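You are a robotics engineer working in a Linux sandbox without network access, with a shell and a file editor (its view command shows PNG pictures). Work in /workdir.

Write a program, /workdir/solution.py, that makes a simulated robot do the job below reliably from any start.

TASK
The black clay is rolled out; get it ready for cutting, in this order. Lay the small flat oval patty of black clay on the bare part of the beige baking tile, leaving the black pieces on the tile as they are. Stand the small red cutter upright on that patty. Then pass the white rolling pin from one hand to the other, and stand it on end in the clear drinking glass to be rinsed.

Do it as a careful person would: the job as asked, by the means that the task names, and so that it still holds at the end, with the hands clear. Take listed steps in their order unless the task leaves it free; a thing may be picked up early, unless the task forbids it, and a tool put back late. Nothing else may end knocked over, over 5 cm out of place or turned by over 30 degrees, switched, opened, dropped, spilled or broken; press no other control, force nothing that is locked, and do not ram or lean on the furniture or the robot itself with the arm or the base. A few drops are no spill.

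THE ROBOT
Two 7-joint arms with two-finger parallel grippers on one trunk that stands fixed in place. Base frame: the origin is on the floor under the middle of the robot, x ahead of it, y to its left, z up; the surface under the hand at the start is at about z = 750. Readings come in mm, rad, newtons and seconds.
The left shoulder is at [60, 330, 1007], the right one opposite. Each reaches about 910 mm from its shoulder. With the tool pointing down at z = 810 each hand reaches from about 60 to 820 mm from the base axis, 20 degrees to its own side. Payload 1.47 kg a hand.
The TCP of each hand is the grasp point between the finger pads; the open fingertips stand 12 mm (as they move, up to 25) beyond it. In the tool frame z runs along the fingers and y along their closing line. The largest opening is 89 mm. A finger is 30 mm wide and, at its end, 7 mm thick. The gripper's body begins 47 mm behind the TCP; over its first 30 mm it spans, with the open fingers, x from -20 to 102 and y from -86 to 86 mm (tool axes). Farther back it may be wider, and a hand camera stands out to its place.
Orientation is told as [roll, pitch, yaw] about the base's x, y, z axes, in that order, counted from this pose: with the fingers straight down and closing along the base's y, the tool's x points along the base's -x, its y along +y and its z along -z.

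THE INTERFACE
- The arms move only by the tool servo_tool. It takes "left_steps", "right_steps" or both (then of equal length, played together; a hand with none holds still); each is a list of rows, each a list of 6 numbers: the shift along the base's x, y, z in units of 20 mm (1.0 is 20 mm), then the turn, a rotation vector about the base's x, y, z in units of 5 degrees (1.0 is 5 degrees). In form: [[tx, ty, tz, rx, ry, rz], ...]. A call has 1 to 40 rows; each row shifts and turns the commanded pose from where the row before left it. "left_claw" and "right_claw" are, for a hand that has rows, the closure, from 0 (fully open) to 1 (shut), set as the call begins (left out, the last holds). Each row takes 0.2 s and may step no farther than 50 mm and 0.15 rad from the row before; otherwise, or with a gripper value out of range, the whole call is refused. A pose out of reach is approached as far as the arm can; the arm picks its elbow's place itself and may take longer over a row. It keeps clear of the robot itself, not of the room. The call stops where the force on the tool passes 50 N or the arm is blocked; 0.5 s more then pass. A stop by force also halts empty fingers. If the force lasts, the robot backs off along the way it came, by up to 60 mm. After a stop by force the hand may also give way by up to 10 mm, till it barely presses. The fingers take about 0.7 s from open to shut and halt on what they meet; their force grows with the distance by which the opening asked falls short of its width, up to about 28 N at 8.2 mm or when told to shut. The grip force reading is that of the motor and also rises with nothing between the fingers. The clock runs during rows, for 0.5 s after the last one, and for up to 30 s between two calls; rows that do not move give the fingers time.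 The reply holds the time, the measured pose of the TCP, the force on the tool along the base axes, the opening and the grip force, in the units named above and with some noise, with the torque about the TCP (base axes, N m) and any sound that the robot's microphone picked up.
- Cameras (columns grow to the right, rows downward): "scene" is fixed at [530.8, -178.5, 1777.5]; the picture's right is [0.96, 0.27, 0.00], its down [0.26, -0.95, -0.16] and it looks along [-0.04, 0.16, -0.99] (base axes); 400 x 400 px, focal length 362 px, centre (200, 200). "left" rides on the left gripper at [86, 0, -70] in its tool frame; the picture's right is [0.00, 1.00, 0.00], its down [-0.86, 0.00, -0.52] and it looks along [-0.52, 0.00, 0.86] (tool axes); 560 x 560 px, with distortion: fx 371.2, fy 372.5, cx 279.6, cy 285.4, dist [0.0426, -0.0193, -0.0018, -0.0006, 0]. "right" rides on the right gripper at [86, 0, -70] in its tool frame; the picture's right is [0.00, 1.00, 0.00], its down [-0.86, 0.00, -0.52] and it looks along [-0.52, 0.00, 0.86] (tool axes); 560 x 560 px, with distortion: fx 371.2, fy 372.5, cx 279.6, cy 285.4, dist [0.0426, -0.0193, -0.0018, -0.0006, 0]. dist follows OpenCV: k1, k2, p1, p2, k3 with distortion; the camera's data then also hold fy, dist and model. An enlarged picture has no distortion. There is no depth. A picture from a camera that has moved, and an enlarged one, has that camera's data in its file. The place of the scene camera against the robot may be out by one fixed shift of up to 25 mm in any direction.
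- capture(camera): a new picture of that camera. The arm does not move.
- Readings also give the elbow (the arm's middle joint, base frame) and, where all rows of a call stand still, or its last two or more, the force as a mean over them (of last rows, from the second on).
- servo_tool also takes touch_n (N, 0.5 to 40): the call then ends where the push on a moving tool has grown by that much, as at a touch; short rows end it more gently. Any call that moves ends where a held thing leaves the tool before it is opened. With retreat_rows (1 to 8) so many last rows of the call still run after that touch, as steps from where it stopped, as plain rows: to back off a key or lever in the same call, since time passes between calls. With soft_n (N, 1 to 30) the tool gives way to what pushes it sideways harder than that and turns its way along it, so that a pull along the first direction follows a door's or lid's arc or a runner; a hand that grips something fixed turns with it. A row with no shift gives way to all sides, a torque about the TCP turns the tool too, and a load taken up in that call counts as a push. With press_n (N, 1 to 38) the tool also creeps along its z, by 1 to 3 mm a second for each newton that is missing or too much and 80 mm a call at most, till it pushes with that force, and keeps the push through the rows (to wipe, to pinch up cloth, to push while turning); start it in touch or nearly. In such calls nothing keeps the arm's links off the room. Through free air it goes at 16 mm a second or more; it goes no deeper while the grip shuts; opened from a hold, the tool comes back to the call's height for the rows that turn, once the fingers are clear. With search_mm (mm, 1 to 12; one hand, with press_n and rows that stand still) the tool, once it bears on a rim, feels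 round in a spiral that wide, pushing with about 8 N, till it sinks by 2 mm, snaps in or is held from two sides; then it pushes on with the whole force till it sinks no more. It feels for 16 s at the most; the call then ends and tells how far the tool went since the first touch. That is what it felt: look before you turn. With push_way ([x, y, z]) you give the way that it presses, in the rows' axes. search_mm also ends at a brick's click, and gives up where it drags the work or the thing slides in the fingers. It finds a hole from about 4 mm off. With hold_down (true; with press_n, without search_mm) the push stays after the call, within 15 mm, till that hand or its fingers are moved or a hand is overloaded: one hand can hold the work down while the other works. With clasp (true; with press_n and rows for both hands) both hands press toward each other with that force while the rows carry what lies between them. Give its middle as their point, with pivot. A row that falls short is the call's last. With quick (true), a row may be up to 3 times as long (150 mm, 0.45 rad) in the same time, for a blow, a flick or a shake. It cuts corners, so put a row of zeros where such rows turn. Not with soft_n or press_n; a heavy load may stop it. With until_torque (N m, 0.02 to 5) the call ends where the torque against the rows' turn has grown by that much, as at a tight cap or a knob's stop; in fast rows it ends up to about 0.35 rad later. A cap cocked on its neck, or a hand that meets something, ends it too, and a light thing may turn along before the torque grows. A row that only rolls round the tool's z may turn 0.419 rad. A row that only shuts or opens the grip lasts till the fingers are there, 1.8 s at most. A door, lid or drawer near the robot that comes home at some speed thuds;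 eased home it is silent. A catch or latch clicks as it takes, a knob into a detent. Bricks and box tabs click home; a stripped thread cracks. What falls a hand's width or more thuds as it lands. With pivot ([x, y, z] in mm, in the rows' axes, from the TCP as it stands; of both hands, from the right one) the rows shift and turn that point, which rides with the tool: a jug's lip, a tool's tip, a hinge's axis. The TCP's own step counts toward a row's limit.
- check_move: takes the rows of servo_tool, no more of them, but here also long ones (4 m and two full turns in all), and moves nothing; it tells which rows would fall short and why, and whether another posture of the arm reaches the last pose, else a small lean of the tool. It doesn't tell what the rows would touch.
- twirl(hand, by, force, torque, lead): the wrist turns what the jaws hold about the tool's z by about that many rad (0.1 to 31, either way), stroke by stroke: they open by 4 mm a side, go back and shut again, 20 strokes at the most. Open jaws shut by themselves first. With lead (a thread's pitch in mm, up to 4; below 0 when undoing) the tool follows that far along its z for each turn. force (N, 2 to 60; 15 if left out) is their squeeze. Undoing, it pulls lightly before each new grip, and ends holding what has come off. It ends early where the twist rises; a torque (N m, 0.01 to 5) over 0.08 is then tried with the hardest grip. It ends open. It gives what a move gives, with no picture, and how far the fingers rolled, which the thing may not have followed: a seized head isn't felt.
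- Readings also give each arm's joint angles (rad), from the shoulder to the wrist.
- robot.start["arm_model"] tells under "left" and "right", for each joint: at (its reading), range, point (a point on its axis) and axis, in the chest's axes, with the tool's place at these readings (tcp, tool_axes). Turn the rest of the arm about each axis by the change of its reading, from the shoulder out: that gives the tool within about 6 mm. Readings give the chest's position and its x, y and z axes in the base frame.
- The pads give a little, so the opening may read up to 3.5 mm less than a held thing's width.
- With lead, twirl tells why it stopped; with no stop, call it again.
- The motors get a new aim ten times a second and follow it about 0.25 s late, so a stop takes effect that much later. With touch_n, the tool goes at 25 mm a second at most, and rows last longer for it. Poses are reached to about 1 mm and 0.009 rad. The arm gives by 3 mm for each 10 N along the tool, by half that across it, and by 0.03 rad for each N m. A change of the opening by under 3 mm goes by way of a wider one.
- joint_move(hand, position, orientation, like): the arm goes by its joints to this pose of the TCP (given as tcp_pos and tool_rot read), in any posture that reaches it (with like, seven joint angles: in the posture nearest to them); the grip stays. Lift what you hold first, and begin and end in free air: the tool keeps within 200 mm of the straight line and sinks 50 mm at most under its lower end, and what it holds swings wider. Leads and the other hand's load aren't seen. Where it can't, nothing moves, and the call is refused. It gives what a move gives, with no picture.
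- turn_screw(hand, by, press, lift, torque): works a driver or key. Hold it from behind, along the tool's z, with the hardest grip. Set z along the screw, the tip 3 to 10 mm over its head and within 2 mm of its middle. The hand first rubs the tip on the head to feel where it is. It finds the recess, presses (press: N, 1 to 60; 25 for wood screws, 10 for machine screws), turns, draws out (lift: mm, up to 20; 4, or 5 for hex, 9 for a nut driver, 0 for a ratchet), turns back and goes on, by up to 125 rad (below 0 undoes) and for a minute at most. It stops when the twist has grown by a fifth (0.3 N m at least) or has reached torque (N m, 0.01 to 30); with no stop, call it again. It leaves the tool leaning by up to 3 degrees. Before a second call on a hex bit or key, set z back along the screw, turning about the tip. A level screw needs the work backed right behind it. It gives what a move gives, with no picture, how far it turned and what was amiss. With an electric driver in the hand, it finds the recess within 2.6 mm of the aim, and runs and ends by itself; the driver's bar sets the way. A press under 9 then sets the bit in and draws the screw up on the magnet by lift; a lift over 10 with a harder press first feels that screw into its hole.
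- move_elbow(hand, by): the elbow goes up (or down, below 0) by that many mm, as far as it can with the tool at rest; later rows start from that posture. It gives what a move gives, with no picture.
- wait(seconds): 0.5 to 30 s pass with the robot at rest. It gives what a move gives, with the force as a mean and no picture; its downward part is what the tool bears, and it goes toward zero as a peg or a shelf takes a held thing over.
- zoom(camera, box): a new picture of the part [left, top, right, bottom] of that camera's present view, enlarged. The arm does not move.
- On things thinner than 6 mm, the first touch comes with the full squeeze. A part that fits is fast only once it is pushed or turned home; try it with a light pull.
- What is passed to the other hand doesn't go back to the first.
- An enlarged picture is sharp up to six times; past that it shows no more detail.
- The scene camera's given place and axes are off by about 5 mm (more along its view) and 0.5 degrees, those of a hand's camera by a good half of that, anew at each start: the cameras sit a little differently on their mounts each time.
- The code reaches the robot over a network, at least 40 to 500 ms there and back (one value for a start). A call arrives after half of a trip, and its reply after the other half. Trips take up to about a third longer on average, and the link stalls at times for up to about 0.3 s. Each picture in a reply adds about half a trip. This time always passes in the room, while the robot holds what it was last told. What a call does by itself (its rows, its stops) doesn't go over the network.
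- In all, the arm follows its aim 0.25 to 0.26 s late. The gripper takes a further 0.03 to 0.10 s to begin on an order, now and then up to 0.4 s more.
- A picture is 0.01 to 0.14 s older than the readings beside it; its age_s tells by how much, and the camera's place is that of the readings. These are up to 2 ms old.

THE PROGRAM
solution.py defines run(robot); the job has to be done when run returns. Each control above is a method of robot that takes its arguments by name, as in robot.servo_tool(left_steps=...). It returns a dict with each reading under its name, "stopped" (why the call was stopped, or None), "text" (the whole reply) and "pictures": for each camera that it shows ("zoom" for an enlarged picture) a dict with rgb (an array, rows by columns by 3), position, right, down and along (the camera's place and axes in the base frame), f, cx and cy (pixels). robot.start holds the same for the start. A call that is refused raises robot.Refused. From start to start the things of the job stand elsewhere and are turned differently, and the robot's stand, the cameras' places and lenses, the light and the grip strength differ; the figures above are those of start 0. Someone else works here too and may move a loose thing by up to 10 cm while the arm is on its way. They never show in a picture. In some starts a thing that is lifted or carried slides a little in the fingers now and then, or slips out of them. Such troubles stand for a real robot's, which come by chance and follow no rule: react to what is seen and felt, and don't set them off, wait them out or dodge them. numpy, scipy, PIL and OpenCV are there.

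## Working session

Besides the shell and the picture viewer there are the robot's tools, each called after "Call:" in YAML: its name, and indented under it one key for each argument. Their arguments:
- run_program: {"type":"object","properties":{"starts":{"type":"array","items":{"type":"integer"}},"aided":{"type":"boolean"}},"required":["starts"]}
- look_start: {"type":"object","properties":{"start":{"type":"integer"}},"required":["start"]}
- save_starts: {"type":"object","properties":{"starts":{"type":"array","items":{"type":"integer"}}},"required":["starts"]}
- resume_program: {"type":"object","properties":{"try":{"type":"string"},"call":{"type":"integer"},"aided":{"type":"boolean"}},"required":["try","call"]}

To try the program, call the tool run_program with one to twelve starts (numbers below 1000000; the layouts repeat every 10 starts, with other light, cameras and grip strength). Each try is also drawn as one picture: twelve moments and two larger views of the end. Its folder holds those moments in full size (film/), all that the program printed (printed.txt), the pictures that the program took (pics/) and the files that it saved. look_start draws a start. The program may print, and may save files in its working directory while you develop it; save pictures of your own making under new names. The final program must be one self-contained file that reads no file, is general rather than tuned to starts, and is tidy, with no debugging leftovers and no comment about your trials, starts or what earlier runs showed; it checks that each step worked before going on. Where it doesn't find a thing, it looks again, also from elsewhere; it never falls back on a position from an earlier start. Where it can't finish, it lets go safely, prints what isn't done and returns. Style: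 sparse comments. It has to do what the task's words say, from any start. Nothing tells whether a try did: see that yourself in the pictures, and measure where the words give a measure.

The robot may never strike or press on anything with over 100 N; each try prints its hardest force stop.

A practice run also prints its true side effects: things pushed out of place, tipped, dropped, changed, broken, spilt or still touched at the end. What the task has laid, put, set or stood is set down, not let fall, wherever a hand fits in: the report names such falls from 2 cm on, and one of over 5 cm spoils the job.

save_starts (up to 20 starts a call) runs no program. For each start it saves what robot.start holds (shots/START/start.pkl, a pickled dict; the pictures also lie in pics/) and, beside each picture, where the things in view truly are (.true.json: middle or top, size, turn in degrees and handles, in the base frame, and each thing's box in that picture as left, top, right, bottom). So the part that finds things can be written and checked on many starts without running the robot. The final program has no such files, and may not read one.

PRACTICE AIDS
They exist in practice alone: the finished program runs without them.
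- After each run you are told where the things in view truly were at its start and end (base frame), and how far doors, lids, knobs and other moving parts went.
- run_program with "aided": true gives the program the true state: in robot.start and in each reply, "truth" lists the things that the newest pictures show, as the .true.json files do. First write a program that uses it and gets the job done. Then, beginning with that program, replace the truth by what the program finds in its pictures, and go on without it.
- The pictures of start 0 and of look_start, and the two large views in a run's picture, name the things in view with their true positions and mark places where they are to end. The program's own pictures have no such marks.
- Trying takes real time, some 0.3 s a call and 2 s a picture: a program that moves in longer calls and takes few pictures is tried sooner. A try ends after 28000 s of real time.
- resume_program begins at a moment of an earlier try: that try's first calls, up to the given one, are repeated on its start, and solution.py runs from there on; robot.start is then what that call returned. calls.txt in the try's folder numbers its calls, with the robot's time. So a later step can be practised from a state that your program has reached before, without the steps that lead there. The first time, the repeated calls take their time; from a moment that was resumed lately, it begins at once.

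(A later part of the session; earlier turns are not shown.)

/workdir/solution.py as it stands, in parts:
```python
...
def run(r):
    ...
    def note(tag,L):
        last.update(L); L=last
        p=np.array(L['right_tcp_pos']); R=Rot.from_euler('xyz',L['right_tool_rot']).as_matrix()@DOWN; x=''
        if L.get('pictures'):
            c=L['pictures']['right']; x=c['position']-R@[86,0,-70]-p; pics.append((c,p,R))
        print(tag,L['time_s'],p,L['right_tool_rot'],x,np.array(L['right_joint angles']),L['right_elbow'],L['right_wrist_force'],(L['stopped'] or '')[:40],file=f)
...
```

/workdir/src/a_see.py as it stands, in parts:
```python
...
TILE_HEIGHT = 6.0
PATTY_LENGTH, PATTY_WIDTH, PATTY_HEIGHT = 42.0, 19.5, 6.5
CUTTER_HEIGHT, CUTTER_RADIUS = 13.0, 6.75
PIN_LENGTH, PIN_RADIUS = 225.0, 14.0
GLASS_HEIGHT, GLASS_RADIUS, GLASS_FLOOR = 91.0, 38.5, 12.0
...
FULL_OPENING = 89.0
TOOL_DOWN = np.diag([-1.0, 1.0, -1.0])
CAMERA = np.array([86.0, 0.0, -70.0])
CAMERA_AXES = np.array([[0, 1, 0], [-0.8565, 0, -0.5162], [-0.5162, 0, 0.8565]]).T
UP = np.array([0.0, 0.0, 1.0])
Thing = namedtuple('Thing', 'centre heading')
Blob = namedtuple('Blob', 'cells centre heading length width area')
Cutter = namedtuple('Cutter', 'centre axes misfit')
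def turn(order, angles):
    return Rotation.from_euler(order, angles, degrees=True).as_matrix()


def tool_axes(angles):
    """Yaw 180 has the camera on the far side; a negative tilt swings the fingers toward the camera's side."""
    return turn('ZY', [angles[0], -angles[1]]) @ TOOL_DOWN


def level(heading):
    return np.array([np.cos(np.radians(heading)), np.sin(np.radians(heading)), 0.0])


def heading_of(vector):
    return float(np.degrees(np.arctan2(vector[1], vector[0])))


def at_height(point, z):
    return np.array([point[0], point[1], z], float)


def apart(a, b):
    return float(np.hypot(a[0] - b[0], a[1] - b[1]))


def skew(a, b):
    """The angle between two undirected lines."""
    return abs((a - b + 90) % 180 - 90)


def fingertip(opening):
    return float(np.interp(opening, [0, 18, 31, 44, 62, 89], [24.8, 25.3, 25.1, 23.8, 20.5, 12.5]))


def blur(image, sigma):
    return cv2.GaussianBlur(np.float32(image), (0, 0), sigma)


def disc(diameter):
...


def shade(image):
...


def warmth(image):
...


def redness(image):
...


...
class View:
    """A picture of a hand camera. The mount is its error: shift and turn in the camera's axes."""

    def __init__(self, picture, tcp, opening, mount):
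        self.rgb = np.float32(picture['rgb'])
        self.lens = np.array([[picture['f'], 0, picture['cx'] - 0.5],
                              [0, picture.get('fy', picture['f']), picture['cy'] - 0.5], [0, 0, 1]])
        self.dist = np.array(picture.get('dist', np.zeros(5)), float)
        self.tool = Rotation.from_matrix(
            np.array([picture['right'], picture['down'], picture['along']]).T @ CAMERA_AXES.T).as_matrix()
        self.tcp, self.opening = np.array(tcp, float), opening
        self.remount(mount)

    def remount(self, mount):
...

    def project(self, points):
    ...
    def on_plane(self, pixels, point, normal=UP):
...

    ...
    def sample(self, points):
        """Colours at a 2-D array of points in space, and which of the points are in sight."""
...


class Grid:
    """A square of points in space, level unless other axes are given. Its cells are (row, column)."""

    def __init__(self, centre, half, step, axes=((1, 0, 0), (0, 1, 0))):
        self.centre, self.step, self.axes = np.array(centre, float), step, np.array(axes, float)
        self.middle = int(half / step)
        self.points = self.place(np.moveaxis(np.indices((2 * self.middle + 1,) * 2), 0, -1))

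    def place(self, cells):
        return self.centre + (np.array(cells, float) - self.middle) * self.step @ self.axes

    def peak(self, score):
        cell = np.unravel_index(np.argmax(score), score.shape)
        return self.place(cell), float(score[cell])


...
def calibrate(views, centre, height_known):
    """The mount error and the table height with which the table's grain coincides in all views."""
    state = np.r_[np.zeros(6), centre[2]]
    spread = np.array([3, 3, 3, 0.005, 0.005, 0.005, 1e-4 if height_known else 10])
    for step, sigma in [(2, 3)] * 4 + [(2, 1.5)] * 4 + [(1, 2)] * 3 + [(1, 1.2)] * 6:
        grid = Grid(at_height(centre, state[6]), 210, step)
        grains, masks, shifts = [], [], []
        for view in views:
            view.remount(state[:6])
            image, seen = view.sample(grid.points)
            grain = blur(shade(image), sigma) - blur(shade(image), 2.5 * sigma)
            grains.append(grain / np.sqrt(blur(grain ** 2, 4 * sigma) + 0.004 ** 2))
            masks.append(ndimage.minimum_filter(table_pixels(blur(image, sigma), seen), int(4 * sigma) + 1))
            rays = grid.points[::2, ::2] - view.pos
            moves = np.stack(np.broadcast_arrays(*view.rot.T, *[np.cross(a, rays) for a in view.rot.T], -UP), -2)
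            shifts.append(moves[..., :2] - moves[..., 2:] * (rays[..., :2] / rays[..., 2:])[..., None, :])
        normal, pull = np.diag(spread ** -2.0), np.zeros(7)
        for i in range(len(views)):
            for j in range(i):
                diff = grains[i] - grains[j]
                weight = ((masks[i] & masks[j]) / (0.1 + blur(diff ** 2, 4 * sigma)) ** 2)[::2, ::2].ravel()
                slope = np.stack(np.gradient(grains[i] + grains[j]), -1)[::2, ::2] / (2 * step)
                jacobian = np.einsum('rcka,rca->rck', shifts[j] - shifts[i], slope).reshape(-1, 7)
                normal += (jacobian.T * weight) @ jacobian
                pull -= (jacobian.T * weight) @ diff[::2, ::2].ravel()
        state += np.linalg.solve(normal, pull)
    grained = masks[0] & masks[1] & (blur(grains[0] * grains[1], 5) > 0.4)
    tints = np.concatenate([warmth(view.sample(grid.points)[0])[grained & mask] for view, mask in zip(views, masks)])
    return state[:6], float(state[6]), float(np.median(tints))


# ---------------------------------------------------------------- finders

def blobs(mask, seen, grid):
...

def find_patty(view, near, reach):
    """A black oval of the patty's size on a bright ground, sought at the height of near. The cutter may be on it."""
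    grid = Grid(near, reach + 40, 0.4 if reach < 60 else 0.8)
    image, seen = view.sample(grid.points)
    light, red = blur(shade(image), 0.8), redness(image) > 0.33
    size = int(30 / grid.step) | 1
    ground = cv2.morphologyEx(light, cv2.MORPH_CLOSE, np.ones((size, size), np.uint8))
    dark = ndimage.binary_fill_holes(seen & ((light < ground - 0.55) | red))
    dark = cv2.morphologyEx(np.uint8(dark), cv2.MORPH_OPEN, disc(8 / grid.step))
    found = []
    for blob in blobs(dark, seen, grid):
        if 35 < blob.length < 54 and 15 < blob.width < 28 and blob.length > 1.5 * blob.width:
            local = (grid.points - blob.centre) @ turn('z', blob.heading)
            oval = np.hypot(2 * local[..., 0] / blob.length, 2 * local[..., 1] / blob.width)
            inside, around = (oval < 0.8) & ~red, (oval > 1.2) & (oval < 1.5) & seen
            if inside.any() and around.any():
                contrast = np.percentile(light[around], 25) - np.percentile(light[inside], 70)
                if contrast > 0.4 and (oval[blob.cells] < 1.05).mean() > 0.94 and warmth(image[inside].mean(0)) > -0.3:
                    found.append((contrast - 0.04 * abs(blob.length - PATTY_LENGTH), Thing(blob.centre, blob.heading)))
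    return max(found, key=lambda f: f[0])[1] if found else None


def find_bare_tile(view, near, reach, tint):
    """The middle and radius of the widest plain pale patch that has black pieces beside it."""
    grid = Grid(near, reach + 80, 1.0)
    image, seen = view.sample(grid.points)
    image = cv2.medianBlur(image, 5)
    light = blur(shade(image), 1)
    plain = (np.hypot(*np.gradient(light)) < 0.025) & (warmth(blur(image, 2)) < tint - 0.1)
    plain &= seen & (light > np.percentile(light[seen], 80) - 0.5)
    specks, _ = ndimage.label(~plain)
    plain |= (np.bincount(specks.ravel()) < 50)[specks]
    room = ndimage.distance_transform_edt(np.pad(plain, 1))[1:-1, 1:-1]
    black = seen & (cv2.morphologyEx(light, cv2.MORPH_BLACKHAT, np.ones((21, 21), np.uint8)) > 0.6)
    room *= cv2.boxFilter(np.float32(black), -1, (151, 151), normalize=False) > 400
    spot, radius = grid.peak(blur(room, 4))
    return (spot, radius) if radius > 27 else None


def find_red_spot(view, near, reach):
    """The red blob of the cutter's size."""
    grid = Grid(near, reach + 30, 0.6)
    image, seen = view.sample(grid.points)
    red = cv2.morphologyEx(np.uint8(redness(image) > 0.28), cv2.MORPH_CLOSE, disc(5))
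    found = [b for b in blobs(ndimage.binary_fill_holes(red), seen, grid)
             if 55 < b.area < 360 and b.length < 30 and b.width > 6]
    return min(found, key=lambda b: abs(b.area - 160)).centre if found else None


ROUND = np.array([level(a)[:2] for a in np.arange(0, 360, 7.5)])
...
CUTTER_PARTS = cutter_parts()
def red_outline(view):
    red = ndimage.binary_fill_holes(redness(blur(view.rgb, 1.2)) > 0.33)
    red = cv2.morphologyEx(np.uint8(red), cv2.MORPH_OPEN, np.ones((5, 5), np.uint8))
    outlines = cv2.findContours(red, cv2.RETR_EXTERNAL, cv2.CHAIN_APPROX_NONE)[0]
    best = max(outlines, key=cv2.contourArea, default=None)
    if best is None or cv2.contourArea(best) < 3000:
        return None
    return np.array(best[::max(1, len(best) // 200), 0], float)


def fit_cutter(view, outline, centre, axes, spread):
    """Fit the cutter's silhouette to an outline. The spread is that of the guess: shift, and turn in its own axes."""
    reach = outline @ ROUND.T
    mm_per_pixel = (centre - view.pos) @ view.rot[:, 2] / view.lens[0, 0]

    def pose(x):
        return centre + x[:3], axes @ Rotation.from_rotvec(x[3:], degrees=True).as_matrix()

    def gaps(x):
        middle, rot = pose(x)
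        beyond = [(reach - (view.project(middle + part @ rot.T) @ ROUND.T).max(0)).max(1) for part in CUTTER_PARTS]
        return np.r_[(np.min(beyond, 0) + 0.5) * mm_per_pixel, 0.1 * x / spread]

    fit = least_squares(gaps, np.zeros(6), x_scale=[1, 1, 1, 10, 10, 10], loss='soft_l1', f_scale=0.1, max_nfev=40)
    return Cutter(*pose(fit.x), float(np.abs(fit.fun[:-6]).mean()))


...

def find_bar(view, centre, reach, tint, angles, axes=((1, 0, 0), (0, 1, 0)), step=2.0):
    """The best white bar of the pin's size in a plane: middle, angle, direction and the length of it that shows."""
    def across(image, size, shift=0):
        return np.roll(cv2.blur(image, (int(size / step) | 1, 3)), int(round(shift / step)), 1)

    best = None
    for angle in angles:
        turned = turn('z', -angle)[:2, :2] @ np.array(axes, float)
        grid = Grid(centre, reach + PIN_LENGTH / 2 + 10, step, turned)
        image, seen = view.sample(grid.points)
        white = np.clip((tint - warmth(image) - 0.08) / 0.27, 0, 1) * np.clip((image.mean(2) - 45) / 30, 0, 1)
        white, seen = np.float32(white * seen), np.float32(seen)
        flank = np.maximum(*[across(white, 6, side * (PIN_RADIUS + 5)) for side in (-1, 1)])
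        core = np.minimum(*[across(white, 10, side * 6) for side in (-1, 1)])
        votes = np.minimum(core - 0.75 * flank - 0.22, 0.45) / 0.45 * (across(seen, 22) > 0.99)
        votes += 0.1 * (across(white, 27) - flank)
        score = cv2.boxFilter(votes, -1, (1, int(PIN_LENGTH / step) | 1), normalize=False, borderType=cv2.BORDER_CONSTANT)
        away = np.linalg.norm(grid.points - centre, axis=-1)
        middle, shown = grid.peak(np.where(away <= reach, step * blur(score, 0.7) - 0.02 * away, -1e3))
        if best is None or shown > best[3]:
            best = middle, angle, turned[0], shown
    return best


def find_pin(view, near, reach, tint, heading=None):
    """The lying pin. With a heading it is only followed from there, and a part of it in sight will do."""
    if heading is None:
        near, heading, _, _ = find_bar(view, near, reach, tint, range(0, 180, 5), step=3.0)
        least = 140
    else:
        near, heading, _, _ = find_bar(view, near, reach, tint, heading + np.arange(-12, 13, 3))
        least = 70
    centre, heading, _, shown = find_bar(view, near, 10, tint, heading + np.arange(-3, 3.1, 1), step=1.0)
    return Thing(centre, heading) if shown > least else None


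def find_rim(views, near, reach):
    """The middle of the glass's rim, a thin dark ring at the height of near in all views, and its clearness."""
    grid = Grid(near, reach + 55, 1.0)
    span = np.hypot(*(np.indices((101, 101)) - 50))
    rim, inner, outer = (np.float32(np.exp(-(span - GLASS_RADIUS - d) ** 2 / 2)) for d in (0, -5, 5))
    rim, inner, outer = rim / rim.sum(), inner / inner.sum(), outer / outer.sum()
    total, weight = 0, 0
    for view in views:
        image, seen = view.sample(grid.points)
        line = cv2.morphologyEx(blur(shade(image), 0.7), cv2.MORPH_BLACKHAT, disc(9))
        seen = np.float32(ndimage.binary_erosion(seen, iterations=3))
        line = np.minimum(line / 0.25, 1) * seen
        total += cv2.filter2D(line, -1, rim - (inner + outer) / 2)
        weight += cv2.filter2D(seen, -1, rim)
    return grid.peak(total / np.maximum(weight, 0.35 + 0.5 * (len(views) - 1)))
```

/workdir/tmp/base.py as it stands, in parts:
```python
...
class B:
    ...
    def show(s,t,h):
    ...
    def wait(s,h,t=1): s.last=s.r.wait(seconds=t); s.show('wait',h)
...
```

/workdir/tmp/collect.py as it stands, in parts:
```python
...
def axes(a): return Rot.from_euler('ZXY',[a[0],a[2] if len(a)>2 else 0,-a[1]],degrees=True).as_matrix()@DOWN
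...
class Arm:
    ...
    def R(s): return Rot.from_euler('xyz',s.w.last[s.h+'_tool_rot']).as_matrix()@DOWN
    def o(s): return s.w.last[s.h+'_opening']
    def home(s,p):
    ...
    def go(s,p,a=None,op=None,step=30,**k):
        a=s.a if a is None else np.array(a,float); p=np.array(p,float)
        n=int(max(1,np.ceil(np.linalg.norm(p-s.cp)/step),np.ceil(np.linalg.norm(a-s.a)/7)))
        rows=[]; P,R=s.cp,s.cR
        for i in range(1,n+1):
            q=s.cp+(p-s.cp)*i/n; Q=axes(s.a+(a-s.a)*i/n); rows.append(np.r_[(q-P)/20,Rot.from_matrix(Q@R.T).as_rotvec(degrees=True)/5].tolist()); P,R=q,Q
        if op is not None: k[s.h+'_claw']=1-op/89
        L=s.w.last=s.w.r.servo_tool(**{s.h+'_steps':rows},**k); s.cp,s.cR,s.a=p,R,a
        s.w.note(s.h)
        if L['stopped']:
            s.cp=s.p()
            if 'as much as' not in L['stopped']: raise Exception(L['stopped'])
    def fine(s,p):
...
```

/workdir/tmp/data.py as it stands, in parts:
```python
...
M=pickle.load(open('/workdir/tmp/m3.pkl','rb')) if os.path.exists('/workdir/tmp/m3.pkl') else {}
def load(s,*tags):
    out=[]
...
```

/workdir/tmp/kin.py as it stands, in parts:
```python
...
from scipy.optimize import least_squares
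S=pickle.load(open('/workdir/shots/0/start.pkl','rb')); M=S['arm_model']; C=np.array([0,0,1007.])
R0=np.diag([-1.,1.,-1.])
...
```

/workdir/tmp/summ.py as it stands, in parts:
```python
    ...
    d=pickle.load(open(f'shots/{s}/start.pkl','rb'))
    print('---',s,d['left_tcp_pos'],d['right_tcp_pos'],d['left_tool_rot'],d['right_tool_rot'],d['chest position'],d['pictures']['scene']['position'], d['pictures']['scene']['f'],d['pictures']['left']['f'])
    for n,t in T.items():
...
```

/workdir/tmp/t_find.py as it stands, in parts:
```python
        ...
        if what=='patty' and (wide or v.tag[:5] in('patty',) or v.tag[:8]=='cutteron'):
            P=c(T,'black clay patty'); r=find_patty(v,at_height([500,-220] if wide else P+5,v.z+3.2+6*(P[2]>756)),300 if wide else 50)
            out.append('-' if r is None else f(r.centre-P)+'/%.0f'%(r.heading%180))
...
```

View /workdir/tmp/a.png

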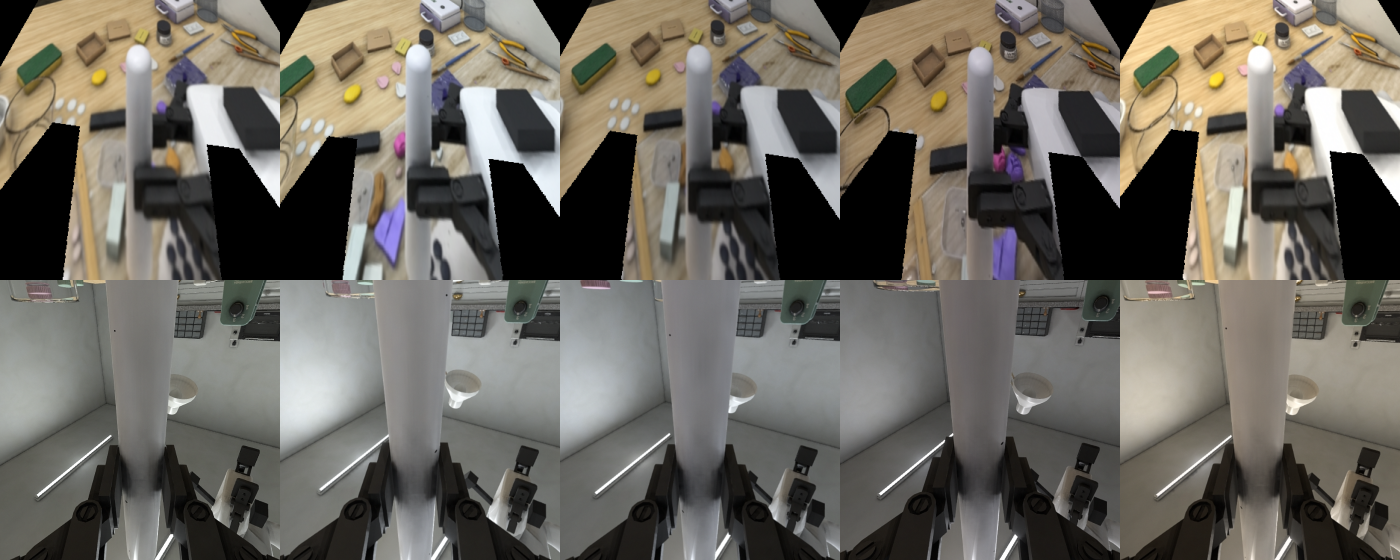

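```bash
cd /workdir/src; python3 - <<'E'
s=open('a_see.py').read()
a=s.index("def fit_cutter("); b=s.index("def find_bar(")
s=s[:a]+'''def fit_cutter(sightings, centre, axes, spread):
    """Fit the cutter's silhouette to (view, outline) pairs. Spread: of the guess, in shift and in turn about its axes."""
    def pose(x):
        return centre + x[:3], axes @ Rotation.from_rotvec(x[3:], degrees=True).as_matrix()

    def gaps(x):
        middle, rot = pose(x)
        out = []
        for view, outline in sightings:
            reach = outline @ ROUND.T
            beyond = [(reach - (view.project(middle + part @ rot.T) @ ROUND.T).max(0)).max(1) for part in CUTTER_PARTS]
            out.append(np.min(beyond, 0) * ((centre - view.pos) @ view.rot[:, 2]) / view.lens[0, 0])
        return np.concatenate(out)

    def residuals(x):
        gap = gaps(x)
        return np.r_[gap / (1 + (gap / 0.15) ** 2) ** 0.25, 0.3 * x / spread]

    fit = least_squares(residuals, np.zeros(6), x_scale=[1, 1, 1, 10, 10, 10], max_nfev=25, ftol=1e-4)
    return Cutter(*pose(fit.x), float(np.abs(gaps(fit.x)).mean()))


def find_cutter(views, height):
    """The cutter's pose in enlarged pictures: standing, lying or upside down, with its middle near that height."""
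    sightings = [(view, red_outline(view)) for view in views]
    if any(outline is None for _, outline in sightings):
        return None
    centre = views[0].on_plane([sightings[0][1].mean(0)], height * UP)[0]
    rise = 10 if len(views) > 1 else 0.1

    def best_of(guesses, spread):
        return min((fit_cutter(sightings, centre, turn('ZYZ', g), np.r_[10, 10, rise, spread]) for g in guesses),
                   key=lambda c: c.misfit)

    best = best_of([(0, 0, spin) for spin in range(0, 180, 30)], [3, 3, 90])
    if best.misfit > 0.22:
        lying = best_of([(h, 90, spin) for h in range(0, 360, 45) for spin in (60, 120)], [20, 20, 60])
        inverted = best_of([(0, 180, spin) for spin in range(0, 180, 45)], [3, 3, 90])
        best = min(best, lying, inverted, key=lambda c: c.misfit)
    return best if best.misfit < 0.5 else None


def find_held_cutter(view, expected):
    """The cutter's pose between the fingers. The pads mirror its red, so the outline near them is left out."""
    outline = red_outline(view)
    if outline is None:
        return None
    ahead, across, along = view.tool.T
    spots = view.on_plane(outline, expected.centre - 3.5 * along, along)
    sideways, forward = (spots - view.tcp) @ across, (spots - spots.mean(0)) @ ahead
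    outline = outline[np.abs(sideways) < np.where(forward > 3, 3.2, 5.2)]
    if len(outline) < 25:
        return None
    spread = np.array([3, 3, 4, 8, 8, 30])
    best = min((fit_cutter([(view, outline)], expected.centre + shift * along, expected.axes, spread)
                for shift in (0, -3, 3)), key=lambda c: c.misfit)
    return best if best.misfit < 0.3 else None


'''+s[b:]
s=s.replace('''def find_rim(''','''def find_pin_top(view, pivot, length, leans):
    """The top of a pin that stands up from the pivot by about that length, its direction and its clearness."""
    sight = pivot + length * UP - view.pos
    side = level(heading_of(sight) + 90)
    slope = -sight[2] / np.hypot(*sight[:2])
    arc = np.radians(np.linspace(15, 165, 24))
    shaft = np.linspace(-70, -12, 12)
    cap_height = 7 * slope + 7 * np.hypot(1, slope)
    outline = np.r_[np.c_[PIN_RADIUS * np.cos(arc), cap_height * np.sin(arc) - 7],
                    np.c_[np.full(12, PIN_RADIUS), shaft], np.c_[np.full(12, -PIN_RADIUS), shaft]]
    outward = np.r_[np.c_[np.cos(arc), np.sin(arc)], [(1, 0)] * 12, [(-1, 0)] * 12]
    spine = np.c_[np.zeros(12), shaft + 8]
    guesses = [(pivot + shift * side + rise * (UP * np.cos(lean) + side * np.sin(lean)), lean)
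               for shift in (-3, 0, 3) for lean in np.radians(leans) for rise in length + np.arange(-48, 49, 1.5)]
    tops, lean = np.array([g[0] for g in guesses]), np.array([g[1] for g in guesses])[:, None]
    frames = np.stack([side * np.cos(lean) - UP * np.sin(lean), UP * np.cos(lean) + side * np.sin(lean)], 1)
    inner, outer, middle = (view.sample(tops[:, None] + points @ frames)[0]
                            for points in (outline - 2.5 * outward, outline + 2.5 * outward, spine))
    edge = np.minimum(np.linalg.norm(np.log((inner + 12) / (outer + 12)), axis=-1) / 0.3, 1)
    rough = np.minimum(np.abs(np.diff(np.log(middle + 12), axis=1)).max(-1) / 0.3, 1).mean(1)
    coloured = np.minimum(np.ptp(np.log(inner[:, :24] + 12), axis=-1) / 0.4, 1).mean(1)
    score = edge.mean(1) - rough - 0.5 * coloured
    best = int(np.argmax(score))
    return tops[best], frames[best, 1], float(score[best])


def find_rim(''')
open('a_see.py','w').write(s)
E
cd ../tmp; cat > t3.py <<'E'
from data import *
import time
c=lambda T,n:np.array(T[n]['centre'],float)
for s in (11,15,17,18,19):
    out=[]
    for v in load(s,'hand0','end2','lsurvey')[3:]:
        P=c(v.T,'rolling pin'); top=P+112.5*UP
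        if v.tag=='hand0': r=find_pin_top(v,P,105,np.arange(-15,16,1.5))
        elif v.tag=='end2': r=find_pin_top(v,P-112.5*UP,225,np.arange(-24,25,1.))
        else: r=find_pin_top(v,at_height(c(v.T,'rinse glass'),762),225,np.arange(-24,25,1.)); top=r[0]
        out.append(f'{v.tag} {r[0]-top} {np.degrees(np.arccos(r[1][2])):.0f} {r[2]:.2f}')
    print(s,*out)
print('cutter')
for s in (11,13,15,17,18,19):
    out=[]; t=time.time(); V=load(s,'cutter0z','cutterz','cutterlow','cutteronz','cutterheld','cutterheld2')
    for vs in (V[:2],V[1:2],V[2:3],V[5:]):
        v=vs[0]; P=c(v.T,'red dot cutter'); k=find_cutter(vs,v.z+6.5+13*(P[2]>762)); out.append(f"{k.centre-P} t{np.degrees(np.arccos(k.axes[2,2])):.0f} {heading_of(k.axes[:,0])%180:.0f} {k.misfit:.2f}" if k else '-')
    for v in V[3:5]:
        k=find_held_cutter(v,Cutter(v.tcp+v.tool@[5,0,20],v.tool@TOOL_DOWN@turn('z',-10),0)); out.append(f"{(k.centre-v.tcp)@v.tool} t{np.degrees(k.axes[:,2]@v.tool[:,0]):.0f} {k.misfit:.2f}")
    print(s,*out,'%.1f'%(time.time()-t))
E
python3 t3.py
```

```text
11 lsurvey [0. 0. 0.] 4 0.64 hand0 [ 0.  0. -0.] 2 0.74 end2 [ 0.8  2.9 -1.5] 0 0.77
15 lsurvey [0. 0. 0.] 4 0.67 hand0 [0.  0.  1.5] 2 0.73 end2 [0.7 2.9 0. ] 0 0.74
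17 lsurvey [0. 0. 0.] 10 0.48 hand0 [ 0.  0. -0.] 2 0.72 end2 [ 0.  -0.9 -0. ] 1 0.78
18 lsurvey [0. 0. 0.] 1 0.46 hand0 [ 0.1  0.1 -1.5] 2 0.73 end2 [ 0.  0. -3.] 0 0.75
19 lsurvey [0. 0. 0.] 8 0.48 hand0 [ 0.   0.  -1.5] 0 0.76 end2 [ 1.   3.7 -7.5] 1 0.78
cutter
11 [-0.7 -0.9  1.1] t2 71 0.09 [-0.7 -0.7  0.9] t1 71 0.06 [-0.3 -1.2  0.8] t1 71 0.13 [ 0.1 -0.4  0.9] t3 170 0.14 [ 4.2  0.1 23.1] t-1 0.03 [ 5.   0.  22.3] t-1 0.04 1.1
13 [0.8 0.1 1. ] t2 70 0.17 [0.9 0.1 0.9] t1 71 0.08 [0.9 0.3 0.9] t1 71 0.06 [0.5 0.2 0.9] t11 170 0.23 [ 5.  -0.3 21.4] t-2 0.03 [ 5.6 -0.3 20.8] t-2 0.04 2.0
15 [-1.1 -0.9  1.2] t2 71 0.08 [-1.1 -0.9  1.1] t1 71 0.06 [-0.8 -0.8  1.1] t1 71 0.06 [-0.6 -0.5  1.1] t3 170 0.17 [ 3.9  0.  23.5] t-1 0.03 [ 4.8  0.  22.6] t-2 0.03 0.9
17 [-0.6  0.5  1.3] t5 71 0.25 [-0.4  0.6  0.7] t3 71 0.07 [-0.3  0.7  0.8] t3 72 0.13 [-0.9  1.3  0.8] t11 171 0.21 [ 3.6 -0.3 22. ] t-1 0.04 [ 4.7 -0.3 21. ] t-1 0.04 2.5
18 [ 0.4 -0.4  1. ] t1 70 0.28 [ 0.4 -0.6  1.2] t4 72 0.29 [ 0.7 -0.9  1.1] t0 71 0.10 [ 0.8 -0.5  1.2] t4 168 0.19 [ 3.7 -0.1 21.8] t-1 0.03 [ 4.3 -0.1 21.2] t-1 0.03 3.9
19 [ 0.4 -0.2  0.6] t2 72 0.15 [ 0.3 -0.2  0.8] t1 71 0.05 [ 0.5 -0.5  0.7] t0 71 0.06 [ 0.9 -0.6  0.8] t5 170 0.16 [ 4.  -0.1 23.6] t-1 0.03 [ 4.9 -0.1 22.8] t-2 0.04 1.3
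```

```bash
cd /workdir/tmp; cat > t3.py <<'E'
from data import *
import a_see
v=load(10,'survey')[3]; r=find_patty(v,np.array([500,-220,753.]),300); g=Grid(r.centre,5,1); print('false',v.sample(g.points)[0].mean((0,1)))
for s in (10,12,16):
  for v in load(s,'survey')[:2]:
    r=find_patty(v,np.array([500,-220,753.]),300); g=Grid(r.centre,5,1); print('true',v.sample(g.points)[0].mean((0,1)),end=' ')
print()
for sub in ([0,1,3,4],[0,1,2,3]):
    print(sub,np.array([calibrate([load(s,'survey')[i] for i in sub],[520,-220,750],False)[1]-750 for s in range(10,20)]))
for sub in ([0,1,2],[1,2,3]):
    print(sub,np.array([np.linalg.norm((calibrate([load(s,'lsurvey')[i] for i in sub],[720,200,750.4],True)[0]-M[s,'left'][0])[:3]) for s in range(10,20)]))
E
python3 t3.py
```

```text
false [57.6 39.3 20.8]
true [47.1 46.7 48.1] true [38.  37.6 38.9] true [48.1 50.9 56.7] true [41.6 44.3 49.7] true [56.4 53.9 53.7] true [52.2 49.7 49.6] 
[0, 1, 3, 4] [-0.6 -0.4 -0.8  0.5  0.8  1.  -0.1 -1.   0.7 -0.4]
[0, 1, 2, 3] [1.  0.7 1.5 0.4 1.6 0.4 1.  0.8 0.8 0.6]
[0, 1, 2] [2.2 0.8 1.4 0.2 0.8 0.6 0.8 0.6 0.7 1.4]
[1, 2, 3] [1.9 0.4 1.6 0.7 1.7 0.6 0.9 0.7 1.6 1.3]
```

```bash
cd /workdir/src; python3 - <<'E'
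s=open('a_see.py').read()
s=s.replace("def find_patty(view, near, reach):","def find_patty(view, near, reach):")
s=s.replace("""                if contrast > 0.4 and (oval[blob.cells] < 1.05).mean() > 0.94 and warmth(image[inside].mean(0)) > -0.3:
""","""                grey = np.ptp(np.log(image[inside].mean(0) + 12)) < 0.3
                if grey and contrast > 0.4 and (oval[blob.cells] < 1.05).mean() > 0.94:
""")
s=s.replace('''def find_bare_tile(view, near, reach, tint):
    """The middle and radius of the widest plain pale patch that has black pieces beside it."""''','''def find_bare_tile(view, near, reach, patty=None):
    """The widest plain pale circle that has black pieces beside it. A patty that lies in it is overlooked."""''')
s=s.replace("< tint - 0.1)","< view.tint - 0.1)")
s=s.replace('''    specks, _ = ndimage.label(~plain)
''','''    if patty is not None:
        local = (grid.points - patty.centre) @ turn('z', patty.heading)
        plain |= np.hypot(local[..., 0] / (PATTY_LENGTH / 2 + 10), local[..., 1] / (PATTY_WIDTH / 2 + 11)) < 1
    specks, _ = ndimage.label(~plain)
''')
s=s.replace("    return (spot, radius) if radius > 27 else None","    return Patch(spot, radius) if radius > 30 else None")
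s=s.replace("Blob = namedtuple","Patch = namedtuple('Patch', 'centre radius')\nBlob = namedtuple")
s=s.replace("def find_bar(view, centre, reach, tint, angles, axes=((1, 0, 0), (0, 1, 0)), step=2.0):\n    \"\"\"The best white bar of the pin's size in a plane: middle, angle, direction and the length of it that shows.\"\"\"",
"def find_bar(view, centre, reach, headings, step):\n    \"\"\"The best level white bar of the pin's size, and the length of it that shows.\"\"\"")
s=s.replace('''    for angle in angles:
        turned = turn('z', -angle)[:2, :2] @ np.array(axes, float)
        grid = Grid(centre, reach + PIN_LENGTH / 2 + 10, step, turned)''','''    for heading in headings:
        grid = Grid(centre, reach + PIN_LENGTH / 2 + 10, step, heading)''')
s=s.replace("(tint - warmth(image) - 0.08)","(view.tint - warmth(image) - 0.08)")
s=s.replace('''        if best is None or shown > best[3]:
            best = middle, angle, turned[0], shown''','''        if best is None or shown > best[1]:
            best = Thing(middle, heading), shown''')
a=s.index("def find_pin("); b=s.index("def find_pin_top")
s=s[:a]+'''def find_pin(view, near, reach, heading=None):
    """The lying pin. With a heading it is only followed from there, and a part of it in sight will do."""
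    if heading is None:
        pin, _ = find_bar(view, near, reach, range(0, 180, 5), 3.0)
    else:
        pin, _ = find_bar(view, near, reach, heading + np.arange(-12, 13, 3), 2.0)
    pin, shown = find_bar(view, pin.centre, 10, pin.heading + np.arange(-3, 3.1, 1), 1.0)
    return pin if shown > (120 if heading is None else 60) else None


'''+s[b:]
s=s.replace('''    """A square of points in space, level unless other axes are given. Its cells are (row, column)."""

    def __init__(self, centre, half, step, axes=((1, 0, 0), (0, 1, 0))):
        self.centre, self.step, self.axes = np.array(centre, float), step, np.array(axes, float)
''','''    """A level square of points. From row to row they advance along the heading."""

    def __init__(self, centre, half, step, heading=0.0):
        self.centre, self.step, self.axes = np.array(centre, float), step, np.array([level(heading), level(heading + 90)])
''')
s=s.replace('''    """A picture of a hand camera. The mount is its error: shift and turn in the camera's axes."""

    def __init__(self, picture, tcp, opening, mount):''','''    """A hand camera's picture. Mount: the camera's error in shift and turn. Tint: the table's warmth in it."""

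    def __init__(self, picture, tcp, opening, mount, tint):''')
s=s.replace("self.tcp, self.opening = np.array(tcp, float), opening","self.tcp, self.opening, self.tint = np.array(tcp, float), opening, tint")
s=s.replace("red = ndimage.binary_fill_holes(redness(blur(view.rgb, 1.2)) > 0.33)","red = ndimage.binary_fill_holes(blur(np.clip(redness(blur(view.rgb, 0.6)), 0, 0.7), 1.2) > 0.37)")
s=s.replace("float(np.abs(gaps(fit.x)).mean())","float(np.minimum(np.abs(gaps(fit.x)), 0.8).mean())")
s=s.replace("return best if best.misfit < 0.5 else None","return best if best.misfit < 0.38 else None")
s=s.replace('''    """The middle of the glass's rim, a thin dark ring at the height of near in all views, and its clearness."""
    grid = Grid(near, reach + 55, 1.0)''','''    """The glass's rim, a thin dark ring at the height of near, and how much of it shows."""
    grid = Grid(near, reach + 55, 1.0)''')
a=s.index("    total, weight = 0, 0")
s=s[:a].replace("def find_rim(views, near, reach)","def find_rim(view, near, reach, least=0.5)").replace(", and how much of it shows.",". Least: the share of it that has to show.")+'''    image, seen = view.sample(grid.points)
    line = cv2.morphologyEx(blur(shade(image), 0.7), cv2.MORPH_BLACKHAT, disc(9))
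    seen = np.float32(ndimage.binary_erosion(seen, iterations=3))
    score = cv2.filter2D(np.minimum(line / 0.25, 1) * seen, -1, rim - (inner + outer) / 2)
    score /= np.maximum(cv2.filter2D(seen, -1, rim), 0.6)
    centre, share = grid.peak(score * (np.linalg.norm(grid.points - near, axis=-1) <= reach))
    return centre if share > least else None


def clutter(view, points):
    """For each point of the table's plane, whether something other than bare table shows there."""
    image, seen = view.sample(points)
    logs = np.log(image + 12)
    warm, green = warmth(image) - view.tint, logs[..., 1] - (logs[..., 0] + logs[..., 2]) / 2
    odd = (warm < -0.14) | (warm > 0.35) | (np.abs(green - 0.02) > 0.09)
    return seen & (odd | (shade(image) < np.percentile(shade(view.rgb), 70) - 0.7))


def finger_room(view, point, yaw, opening):
    """The area of other things under the two fingers of a hand that comes down on that point of the table."""
    along, across = np.meshgrid(np.arange(-17, 17.1), np.r_[np.arange(0, 12), -np.arange(0, 12) - 0.01])
    across += np.copysign(opening / 2 - 0.5, across)
    return int(clutter(view, point + along[..., None] * level(yaw) + across[..., None] * level(yaw + 90)).sum())
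'''
open('a_see.py','w').write(s)
E
cat > b_do.py <<'E'


# ---------------------------------------------------------------- hands

class Mishap(Exception):
    """A step went wrong; a new look and a new try may put it right."""


class Hand:
    def __init__(self, robot, side):
        self.robot, self.side = robot, side
        self.model = {key: np.array(value, float) for key, value in robot.start['arm_model'][side].items()}
        self.chest, self.chest_axes = np.array(robot.start['chest position']), np.array(robot.start['chest axes']).T
        self.shoulder = self.chest + self.chest_axes @ self.model['point'][0]
        self.mount, self.tint = np.zeros(6), 0.0
        self.source = None  # where what the hand holds can be put back
        self.read(robot.start)
        self.adopt_pose()

    def read(self, reply):
        self.pos, self.opening = np.array(reply[self.side + '_tcp_pos']), reply[self.side + '_opening']
        self.rot = Rotation.from_euler('xyz', reply[self.side + '_tool_rot']).as_matrix() @ TOOL_DOWN
        return reply['stopped']

    def adopt_pose(self):
        m = self.rot @ TOOL_DOWN
        self.aim, self.aim_axes = self.pos, self.rot
        self.angles = np.array([np.degrees(np.arctan2(-m[0, 1], m[1, 1])) % 360, np.degrees(np.arctan2(m[2, 0], m[2, 2]))])

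    def bearing(self, point):
        return heading_of(point - self.shoulder)

    def posture(self, point, angles):
        """Joint angles for a pose that keep the upper arm straight ahead, so that the elbow never swings outward."""
        model, goal = self.model, tool_axes(angles)
        guess = np.array([0, 0.2, np.radians(self.bearing(point)), 1.8, 0, 1.0,
                          np.radians(self.bearing(point) + 180 - angles[0])])

        def error(joints):
            shift, rot = self.chest, self.chest_axes
            steps = Rotation.from_rotvec(model['axis'] * (joints - model['at'])[:, None]).as_matrix()
            for pivot, step in zip(model['point'], steps):
                shift, rot = shift + rot @ (pivot - step @ pivot), rot @ step
            twist = Rotation.from_matrix(rot @ model['tool_axes'].T @ goal.T).as_rotvec()
            return np.r_[shift + rot @ model['tcp'] - point, 200 * twist, 10 * joints[0], 0.5 * (joints - guess)]

        low, high = model['range'].T
        return least_squares(error, np.clip(guess, low + 0.05, high - 0.05), bounds=(low + 0.02, high - 0.02)).x

    def travel(self, point, angles):
        """Go through free air by the joints."""
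        point, angles = np.array(point, float), np.array(angles, float)
        orientation = Rotation.from_matrix(tool_axes(angles) @ TOOL_DOWN).as_euler('xyz')
        try:
            stop = self.read(self.robot.joint_move(hand=self.side, position=point.tolist(), orientation=orientation.tolist(),
                                                   like=self.posture(point, angles).tolist()))
        except self.robot.Refused:
            self.move(point, angles)
            return
        self.aim, self.angles, self.aim_axes = point, angles, tool_axes(angles)
        if stop:
            self.adopt_pose()
            raise Mishap(stop)

    def move(self, point, angles=None, step=30.0, opening=None, touch=None, rest=0):
        """Go in a straight line, by step mm a row. With touch (N), tell whether a touch ended the move."""
        point = np.array(point, float)
        angles = self.angles if angles is None else np.array(angles, float)
        count = max(1, np.linalg.norm(point - self.aim) / step, np.linalg.norm(angles - self.angles) / 7)
        count = min(int(np.ceil(count)), 40 - rest)
        rows, axes = [], self.aim_axes
        for i in range(1, count + 1):
            last, axes = axes, tool_axes(self.angles + (angles - self.angles) * i / count)
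            twist = Rotation.from_matrix(axes @ last.T).as_rotvec(degrees=True)
            rows.append(np.r_[(point - self.aim) / count / 20, twist / 5].tolist())
        orders = {self.side + '_steps': rows + [[0.0] * 6] * rest}
        if opening is not None:
            orders[self.side + '_claw'] = 1 - opening / FULL_OPENING
        if touch is not None:
            orders['touch_n'] = touch
        stop = self.read(self.robot.servo_tool(**orders))
        self.aim, self.angles, self.aim_axes = point, angles, axes
        if stop:
            self.adopt_pose()
            if touch is None or 'as much as' not in stop:
                raise Mishap(stop)
        return bool(stop)

    def shift(self, by, **how):
        return self.move(self.aim + by, **how)

    def home_in(self, point, within=0.45):
        """Take out what a move has left over."""
        for _ in range(4):
            self.move(self.aim + point - self.pos, step=4, rest=3)
            if np.linalg.norm(point - self.pos) < within:
                break

    def grip(self, opening):
        self.move(self.aim, opening=opening, rest=2)

    def rise_to(self, z):
        if self.pos[2] < z - 2:
            self.move(at_height(self.aim, z), step=15)

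    def picture(self, reply, name):
        return View(reply['pictures'][name], self.pos, self.opening, self.mount, self.tint)

    def look(self):
        self.read(self.robot.wait(seconds=0.5))
        return self.picture(self.robot.capture(camera=self.side), self.side)

    def zoom(self, point):
        """The sharpest enlargement round a point."""
        self.read(self.robot.wait(seconds=0.5))
        whole = self.robot.start['pictures'][self.side]
        c = ((point - self.pos) @ self.rot - CAMERA) @ CAMERA_AXES - self.mount[:3]
        size = whole['rgb'].shape[0]
        half = size // 12 + 1
        u, v = np.clip(c[:2] / c[2] * whole['f'] + [whole['cx'], whole['cy']], half, size - half).astype(int).tolist()
        return self.picture(self.robot.zoom(camera=self.side, box=[u - half, v - half, u + half, v + half]), 'zoom')

    def face(self, point, angles, distance):
        """Bring a point to the middle of the camera's picture."""
        self.travel(point - tool_axes(angles) @ (CAMERA + distance * CAMERA_AXES[:, 2]), angles)

    def view_of(self, point, angles, distance):
        self.face(point, angles, distance)
        return self.look()


def hand_yaw(heading):
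    """The yaw along a line that keeps the camera on the far side."""
    return (heading - 85) % 180 + 85


# ---------------------------------------------------------------- the job

class Job:
    # Where each hand looks first: (x, y), (yaw, tilt), distance.
    RIGHT_SURVEY = [((520, -220), (180, -15), 430), ((520, -210), (250, -22), 330), ((570, -200), (180, -36), 300),
                    ((520, -220), (110, -5), 320), ((520, -210), (170, 0), 280)]
    LEFT_SURVEY = [((720, 200), (150, -35), 420), ((690, 350), (180, -22), 450), ((690, 150), (230, -20), 420),
                   ((700, 150), (180, -20), 330)]
    RIGHT_REST, LEFT_REST = (470, -230, 1050), (480, 250, 1100)
    HANDOVER = np.array([566.0, 11.0])
    GIVER, TAKER = (60, 90), (150, -33)
    GRIP_BELOW_TOP = 26.0

    def __init__(self, robot):
        self.right, self.left = Hand(robot, 'right'), Hand(robot, 'left')
        self.table = 750.0
        self.places = {}

    def above(self, point, height):
        return at_height(point, self.table + height)

    # ---- finding things

    def survey(self):
        self.left.travel(self.LEFT_REST, (180, 0))
        self.right.travel(self.RIGHT_REST, (180, 0))
        views = self.calibrated_views(self.right, self.RIGHT_SURVEY)
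        self.remember('tile', views, lambda v, near: find_bare_tile(v, self.above(near, TILE_HEIGHT), 260))
        self.remember('patty', views, lambda v, near: find_patty(v, self.above(near, 3), 320))
        self.remember('cutter', views, lambda v, near: find_red_spot(v, self.above(near, 9), 320))
        self.remember('pin', views, lambda v, near: find_pin(v, self.above(near, PIN_RADIUS), 260))
        views = self.calibrated_views(self.left, self.LEFT_SURVEY)
        self.remember('glass', views, lambda v, near: find_rim(v, self.above(near, GLASS_HEIGHT), 300))
        self.left.travel(self.LEFT_REST, (180, 0))

    def calibrated_views(self, hand, plan):
        views = [hand.view_of(self.above(point, 0), angles, distance) for point, angles, distance in plan]
        mount, table, tint = calibrate(views, self.above(plan[0][0], 0), height_known=hand is self.left)
        if not (np.abs(mount[:3]).max() < 15 and np.abs(mount[3:]).max() < 0.03 and np.isfinite(tint)):
            raise Mishap('the pictures of the table do not fit together')
        hand.mount, hand.tint, self.table = mount, tint, table
        for view in views:
            view.remount(mount)
            view.tint = tint
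        return views

    def remember(self, name, views, find):
        """Keep the place on which most views agree, or else the middle of the first view as a start for the search."""
        middle = views[0].on_plane([views[0].lens[:2, 2]], self.table * UP)[0]
        found = [thing.centre for thing in (find(view, middle) for view in views) if thing is not None]
        self.places[name] = max(found or [middle], key=lambda p: sum(apart(p, q) < 15 for q in found))

    def search(self, hand, name, height, find, distance):
        """Look at a thing's last place, then from other sides and farther off, then round about."""
        last = self.places[name]
        stands = [((0, 0), (180, -10), distance), ((0, 0), (130, -10), distance + 80), ((0, 0), (225, -10), distance + 140)]
        stands += [(offset, (180, -15), distance + 100) for offset in ((0, 180), (180, 0), (180, 200), (0, -180), (-150, 0))]
        for offset, angles, far in stands:
            target = self.above(last[:2] + offset, height)
            target[:2] = np.clip(target[:2], (400, -330), (800, 150) if hand is self.right else (850, 400))
            view = hand.view_of(target, angles, far)
            thing = find(view, target, 0.7 * far)
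            if thing is not None:
                self.places[name] = thing.centre
                return thing, view
        raise Mishap(f'the {name} was not found')

    def best_grasp(self, view, centre, choices):
        """Of (yaw, shift along it, opening, cost), the one with the least under the fingers: point, yaw and opening."""
        def price(choice):
            yaw, shift, opening, cost = choice
            return cost + finger_room(view, self.above(centre + shift * level(yaw), 4), yaw, opening)
        yaw, shift, opening, _ = min(choices, key=price)
        return shift, hand_yaw(yaw) if shift == 0 else yaw, opening

    # ---- the patty

    def lay_patty(self):
        hand = self.right
        patty, view = self.search(hand, 'patty', 3, find_patty, 250)
        yaw = hand_yaw(patty.heading)
        choices = [(yaw, shift, opening, 8 * abs(shift) + 25 * (30 - opening)) for shift in (0, -6, 6) for opening in (30, 27)]
        choices.append((hand_yaw(yaw + 90), 0, 53, 450))
        shift, yaw, opening = self.best_grasp(view, patty.centre, choices)
        width = PATTY_LENGTH if opening > PATTY_LENGTH else PATTY_WIDTH

        hand.travel(self.above(patty.centre, 85), (yaw, 0))
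        hand.grip(opening)
        for tips in (40, 14):
            hand.move(self.above(patty.centre + shift * level(yaw), fingertip(opening) + tips), step=10, touch=3)
            seen = find_patty(hand.look(), patty.centre, 25)
            if seen is None or apart(seen.centre, patty.centre) > 8 or skew(seen.heading, patty.heading) > 12:
                raise Mishap('the patty is not where it was')
            patty = seen
        grasp = patty.centre + shift * level(yaw)
        hand.home_in(at_height(grasp, hand.pos[2]), within=0.7)
        low = self.table + fingertip(width) + 0.7
        if hand.shift((low - hand.pos[2]) * UP, step=1.2, touch=2.5, rest=2):
            hand.shift(0.7 * UP)
        if hand.pos[2] > low + TILE_HEIGHT + 2:
            raise Mishap('something is in the way of the fingers')
        hand.source = hand.pos, hand.angles
        hand.grip(width - 2.5)
        reach = hand.pos[2] - low
        hand.move(self.above(hand.aim, 62), step=8)

        spot = self.bare_spot_for(yaw)
        hand.move(self.above(spot + shift * level(yaw), 45), step=12)
        hand.shift((low + TILE_HEIGHT + 0.2 - hand.pos[2]) * UP, step=1.2, touch=2.5, rest=2)
        self.release(hand, width + 9)
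        self.places['patty'] = spot

    def bare_spot_for(self, yaw):
        """Carry the patty up to the tile and see that the bare part is still there."""
        hand, spot = self.right, self.above(self.places['tile'], TILE_HEIGHT)
        hand.move(self.above(spot - 45 * level(yaw), 66), step=15)
        patch = find_bare_tile(hand.look(), spot, 20)
        if patch is None or apart(patch.centre, spot) + patch.radius > 70:
            hand.rise_to(self.table + 90)
            spot = self.search(hand, 'tile', TILE_HEIGHT, find_bare_tile, 250)[0].centre
            hand.travel(self.above(spot, 85), (yaw, 0))
        return spot

    def release(self, hand, opening):
        hand.grip(opening)
        hand.source = None
        hand.shift(20 * UP, step=5)
        hand.rise_to(self.table + 85)

    def patty_on_tile(self):
        """The patty, if it lies wholly on the bare part of the tile."""
        hand, spot = self.right, self.above(self.places['tile'], TILE_HEIGHT)
        for angles, distance in (((180, -10), 220), ((150, -15), 290)):
            view = hand.view_of(spot, angles, distance)
            patty = find_patty(view, spot + 3 * UP, 55)
            patch = patty and find_bare_tile(view, spot, 30, patty)
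            if patch and apart(patty.centre, patch.centre) + PATTY_LENGTH / 2 + 2 < patch.radius:
                self.places['patty'] = patty.centre
                return patty
        return None

    # ---- the cutter

    def measure_cutter(self, near):
        views = []
        for yaw in (225, 135):
            self.right.face(near, (yaw, -3), 185)
            views.append(self.right.zoom(near))
        return find_cutter(views, near[2])

    def stand_cutter(self):
        hand = self.right
        spot, view = self.search(hand, 'cutter', 9, find_red_spot, 250)
        cutter = self.measure_cutter(spot.centre)
        if cutter is None:
            raise Mishap('the cutter could not be made out')
        if cutter.axes[2, 2] < 0.85:
            self.right_cutter(cutter, view)
            return
        held = self.pick_cutter(cutter, view)
        self.set_cutter(held)

    def right_cutter(self, cutter, view):
        raise Mishap('the cutter lies on its side')

    def pick_cutter(self, cutter, view):
        """Take the standing cutter by its flange, clear of the ears. Gives its pose in the tool's axes."""
        hand, ears = self.right, heading_of(cutter.axes[:, 0])
        choices = [(hand_yaw(ears + off), shift, opening, abs(off) + 6 * abs(shift + 4) + 20 * (24 - opening))
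                   for off in (0, -10, 10, -20, 20, -28, 28) for shift in (-8, -4, 1, 6) for opening in (24, 20)]
        choices = [(yaw, shift, opening, cost + 0.3 * abs(yaw - 170)) for yaw, shift, opening, cost in choices]
        shift, yaw, opening = self.best_grasp(view, cutter.centre, choices)
        foot = cutter.centre[2] - CUTTER_HEIGHT / 2 - self.table
        foot = min((0, TILE_HEIGHT, TILE_HEIGHT + PATTY_HEIGHT, foot + 2.2), key=lambda h: abs(h - foot))
        centre = self.above(cutter.centre, foot + CUTTER_HEIGHT / 2)
        hand.travel(self.above(centre + shift * level(yaw), 85), (yaw, 0))
        hand.grip(opening)
        for tips, step in ((foot + 22, 10), (foot + 5, 3)):
            if hand.move(self.above(centre + shift * level(yaw), fingertip(opening) + tips), step=step, touch=2.5):
                raise Mishap('something is in the way of the fingers')
            seen = find_cutter([hand.zoom(centre)], centre[2])
            if seen is None or apart(seen.centre, centre) > 5 or seen.axes[2, 2] < 0.85:
                raise Mishap('the cutter is not where it was')
            cutter, centre = seen, at_height(seen.centre, centre[2])
        hand.home_in(self.above(centre + shift * level(yaw), foot + fingertip(13) + 2.6))
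        hand.grip(2 * CUTTER_RADIUS + 2)
        hand.source = hand.pos, hand.angles
        hand.grip(9)
        held = Cutter((centre - hand.pos) @ hand.rot * [1, 0, 1], hand.rot.T @ cutter.axes, 0)
        hand.move(self.above(hand.aim, 64), step=6)
        return held

    def cutter_in_hand(self, held):
        """Look whether the cutter has slid in the fingers; small differences are the camera's."""
        hand = self.right
        view = hand.zoom(hand.pos + hand.rot @ held.centre)
        seen = 11 < hand.opening < 16 and find_held_cutter(
            view, Cutter(view.tcp + view.tool @ held.centre, view.tool @ held.axes, 0))
        if not seen:
            raise Mishap('the cutter is not between the fingers')
        centre, axes = (seen.centre - view.tcp) @ view.tool * [1, 0, 1], view.tool.T @ seen.axes
        change = centre - held.centre
        sight = (held.centre - CAMERA) / np.linalg.norm(held.centre - CAMERA)
        slid = np.linalg.norm(np.cross(change, sight)) > 0.6 or abs(change @ sight) > 2 or abs(axes[0, 2]) > 0.1
        return Cutter(centre, axes, 0) if slid else held

    def set_cutter(self, held):
        """Let the cutter go a hair above the patty: soft clay slides away from under anything that presses on it."""
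        hand, patty = self.right, self.patty
        yaw = hand_yaw(patty.heading)
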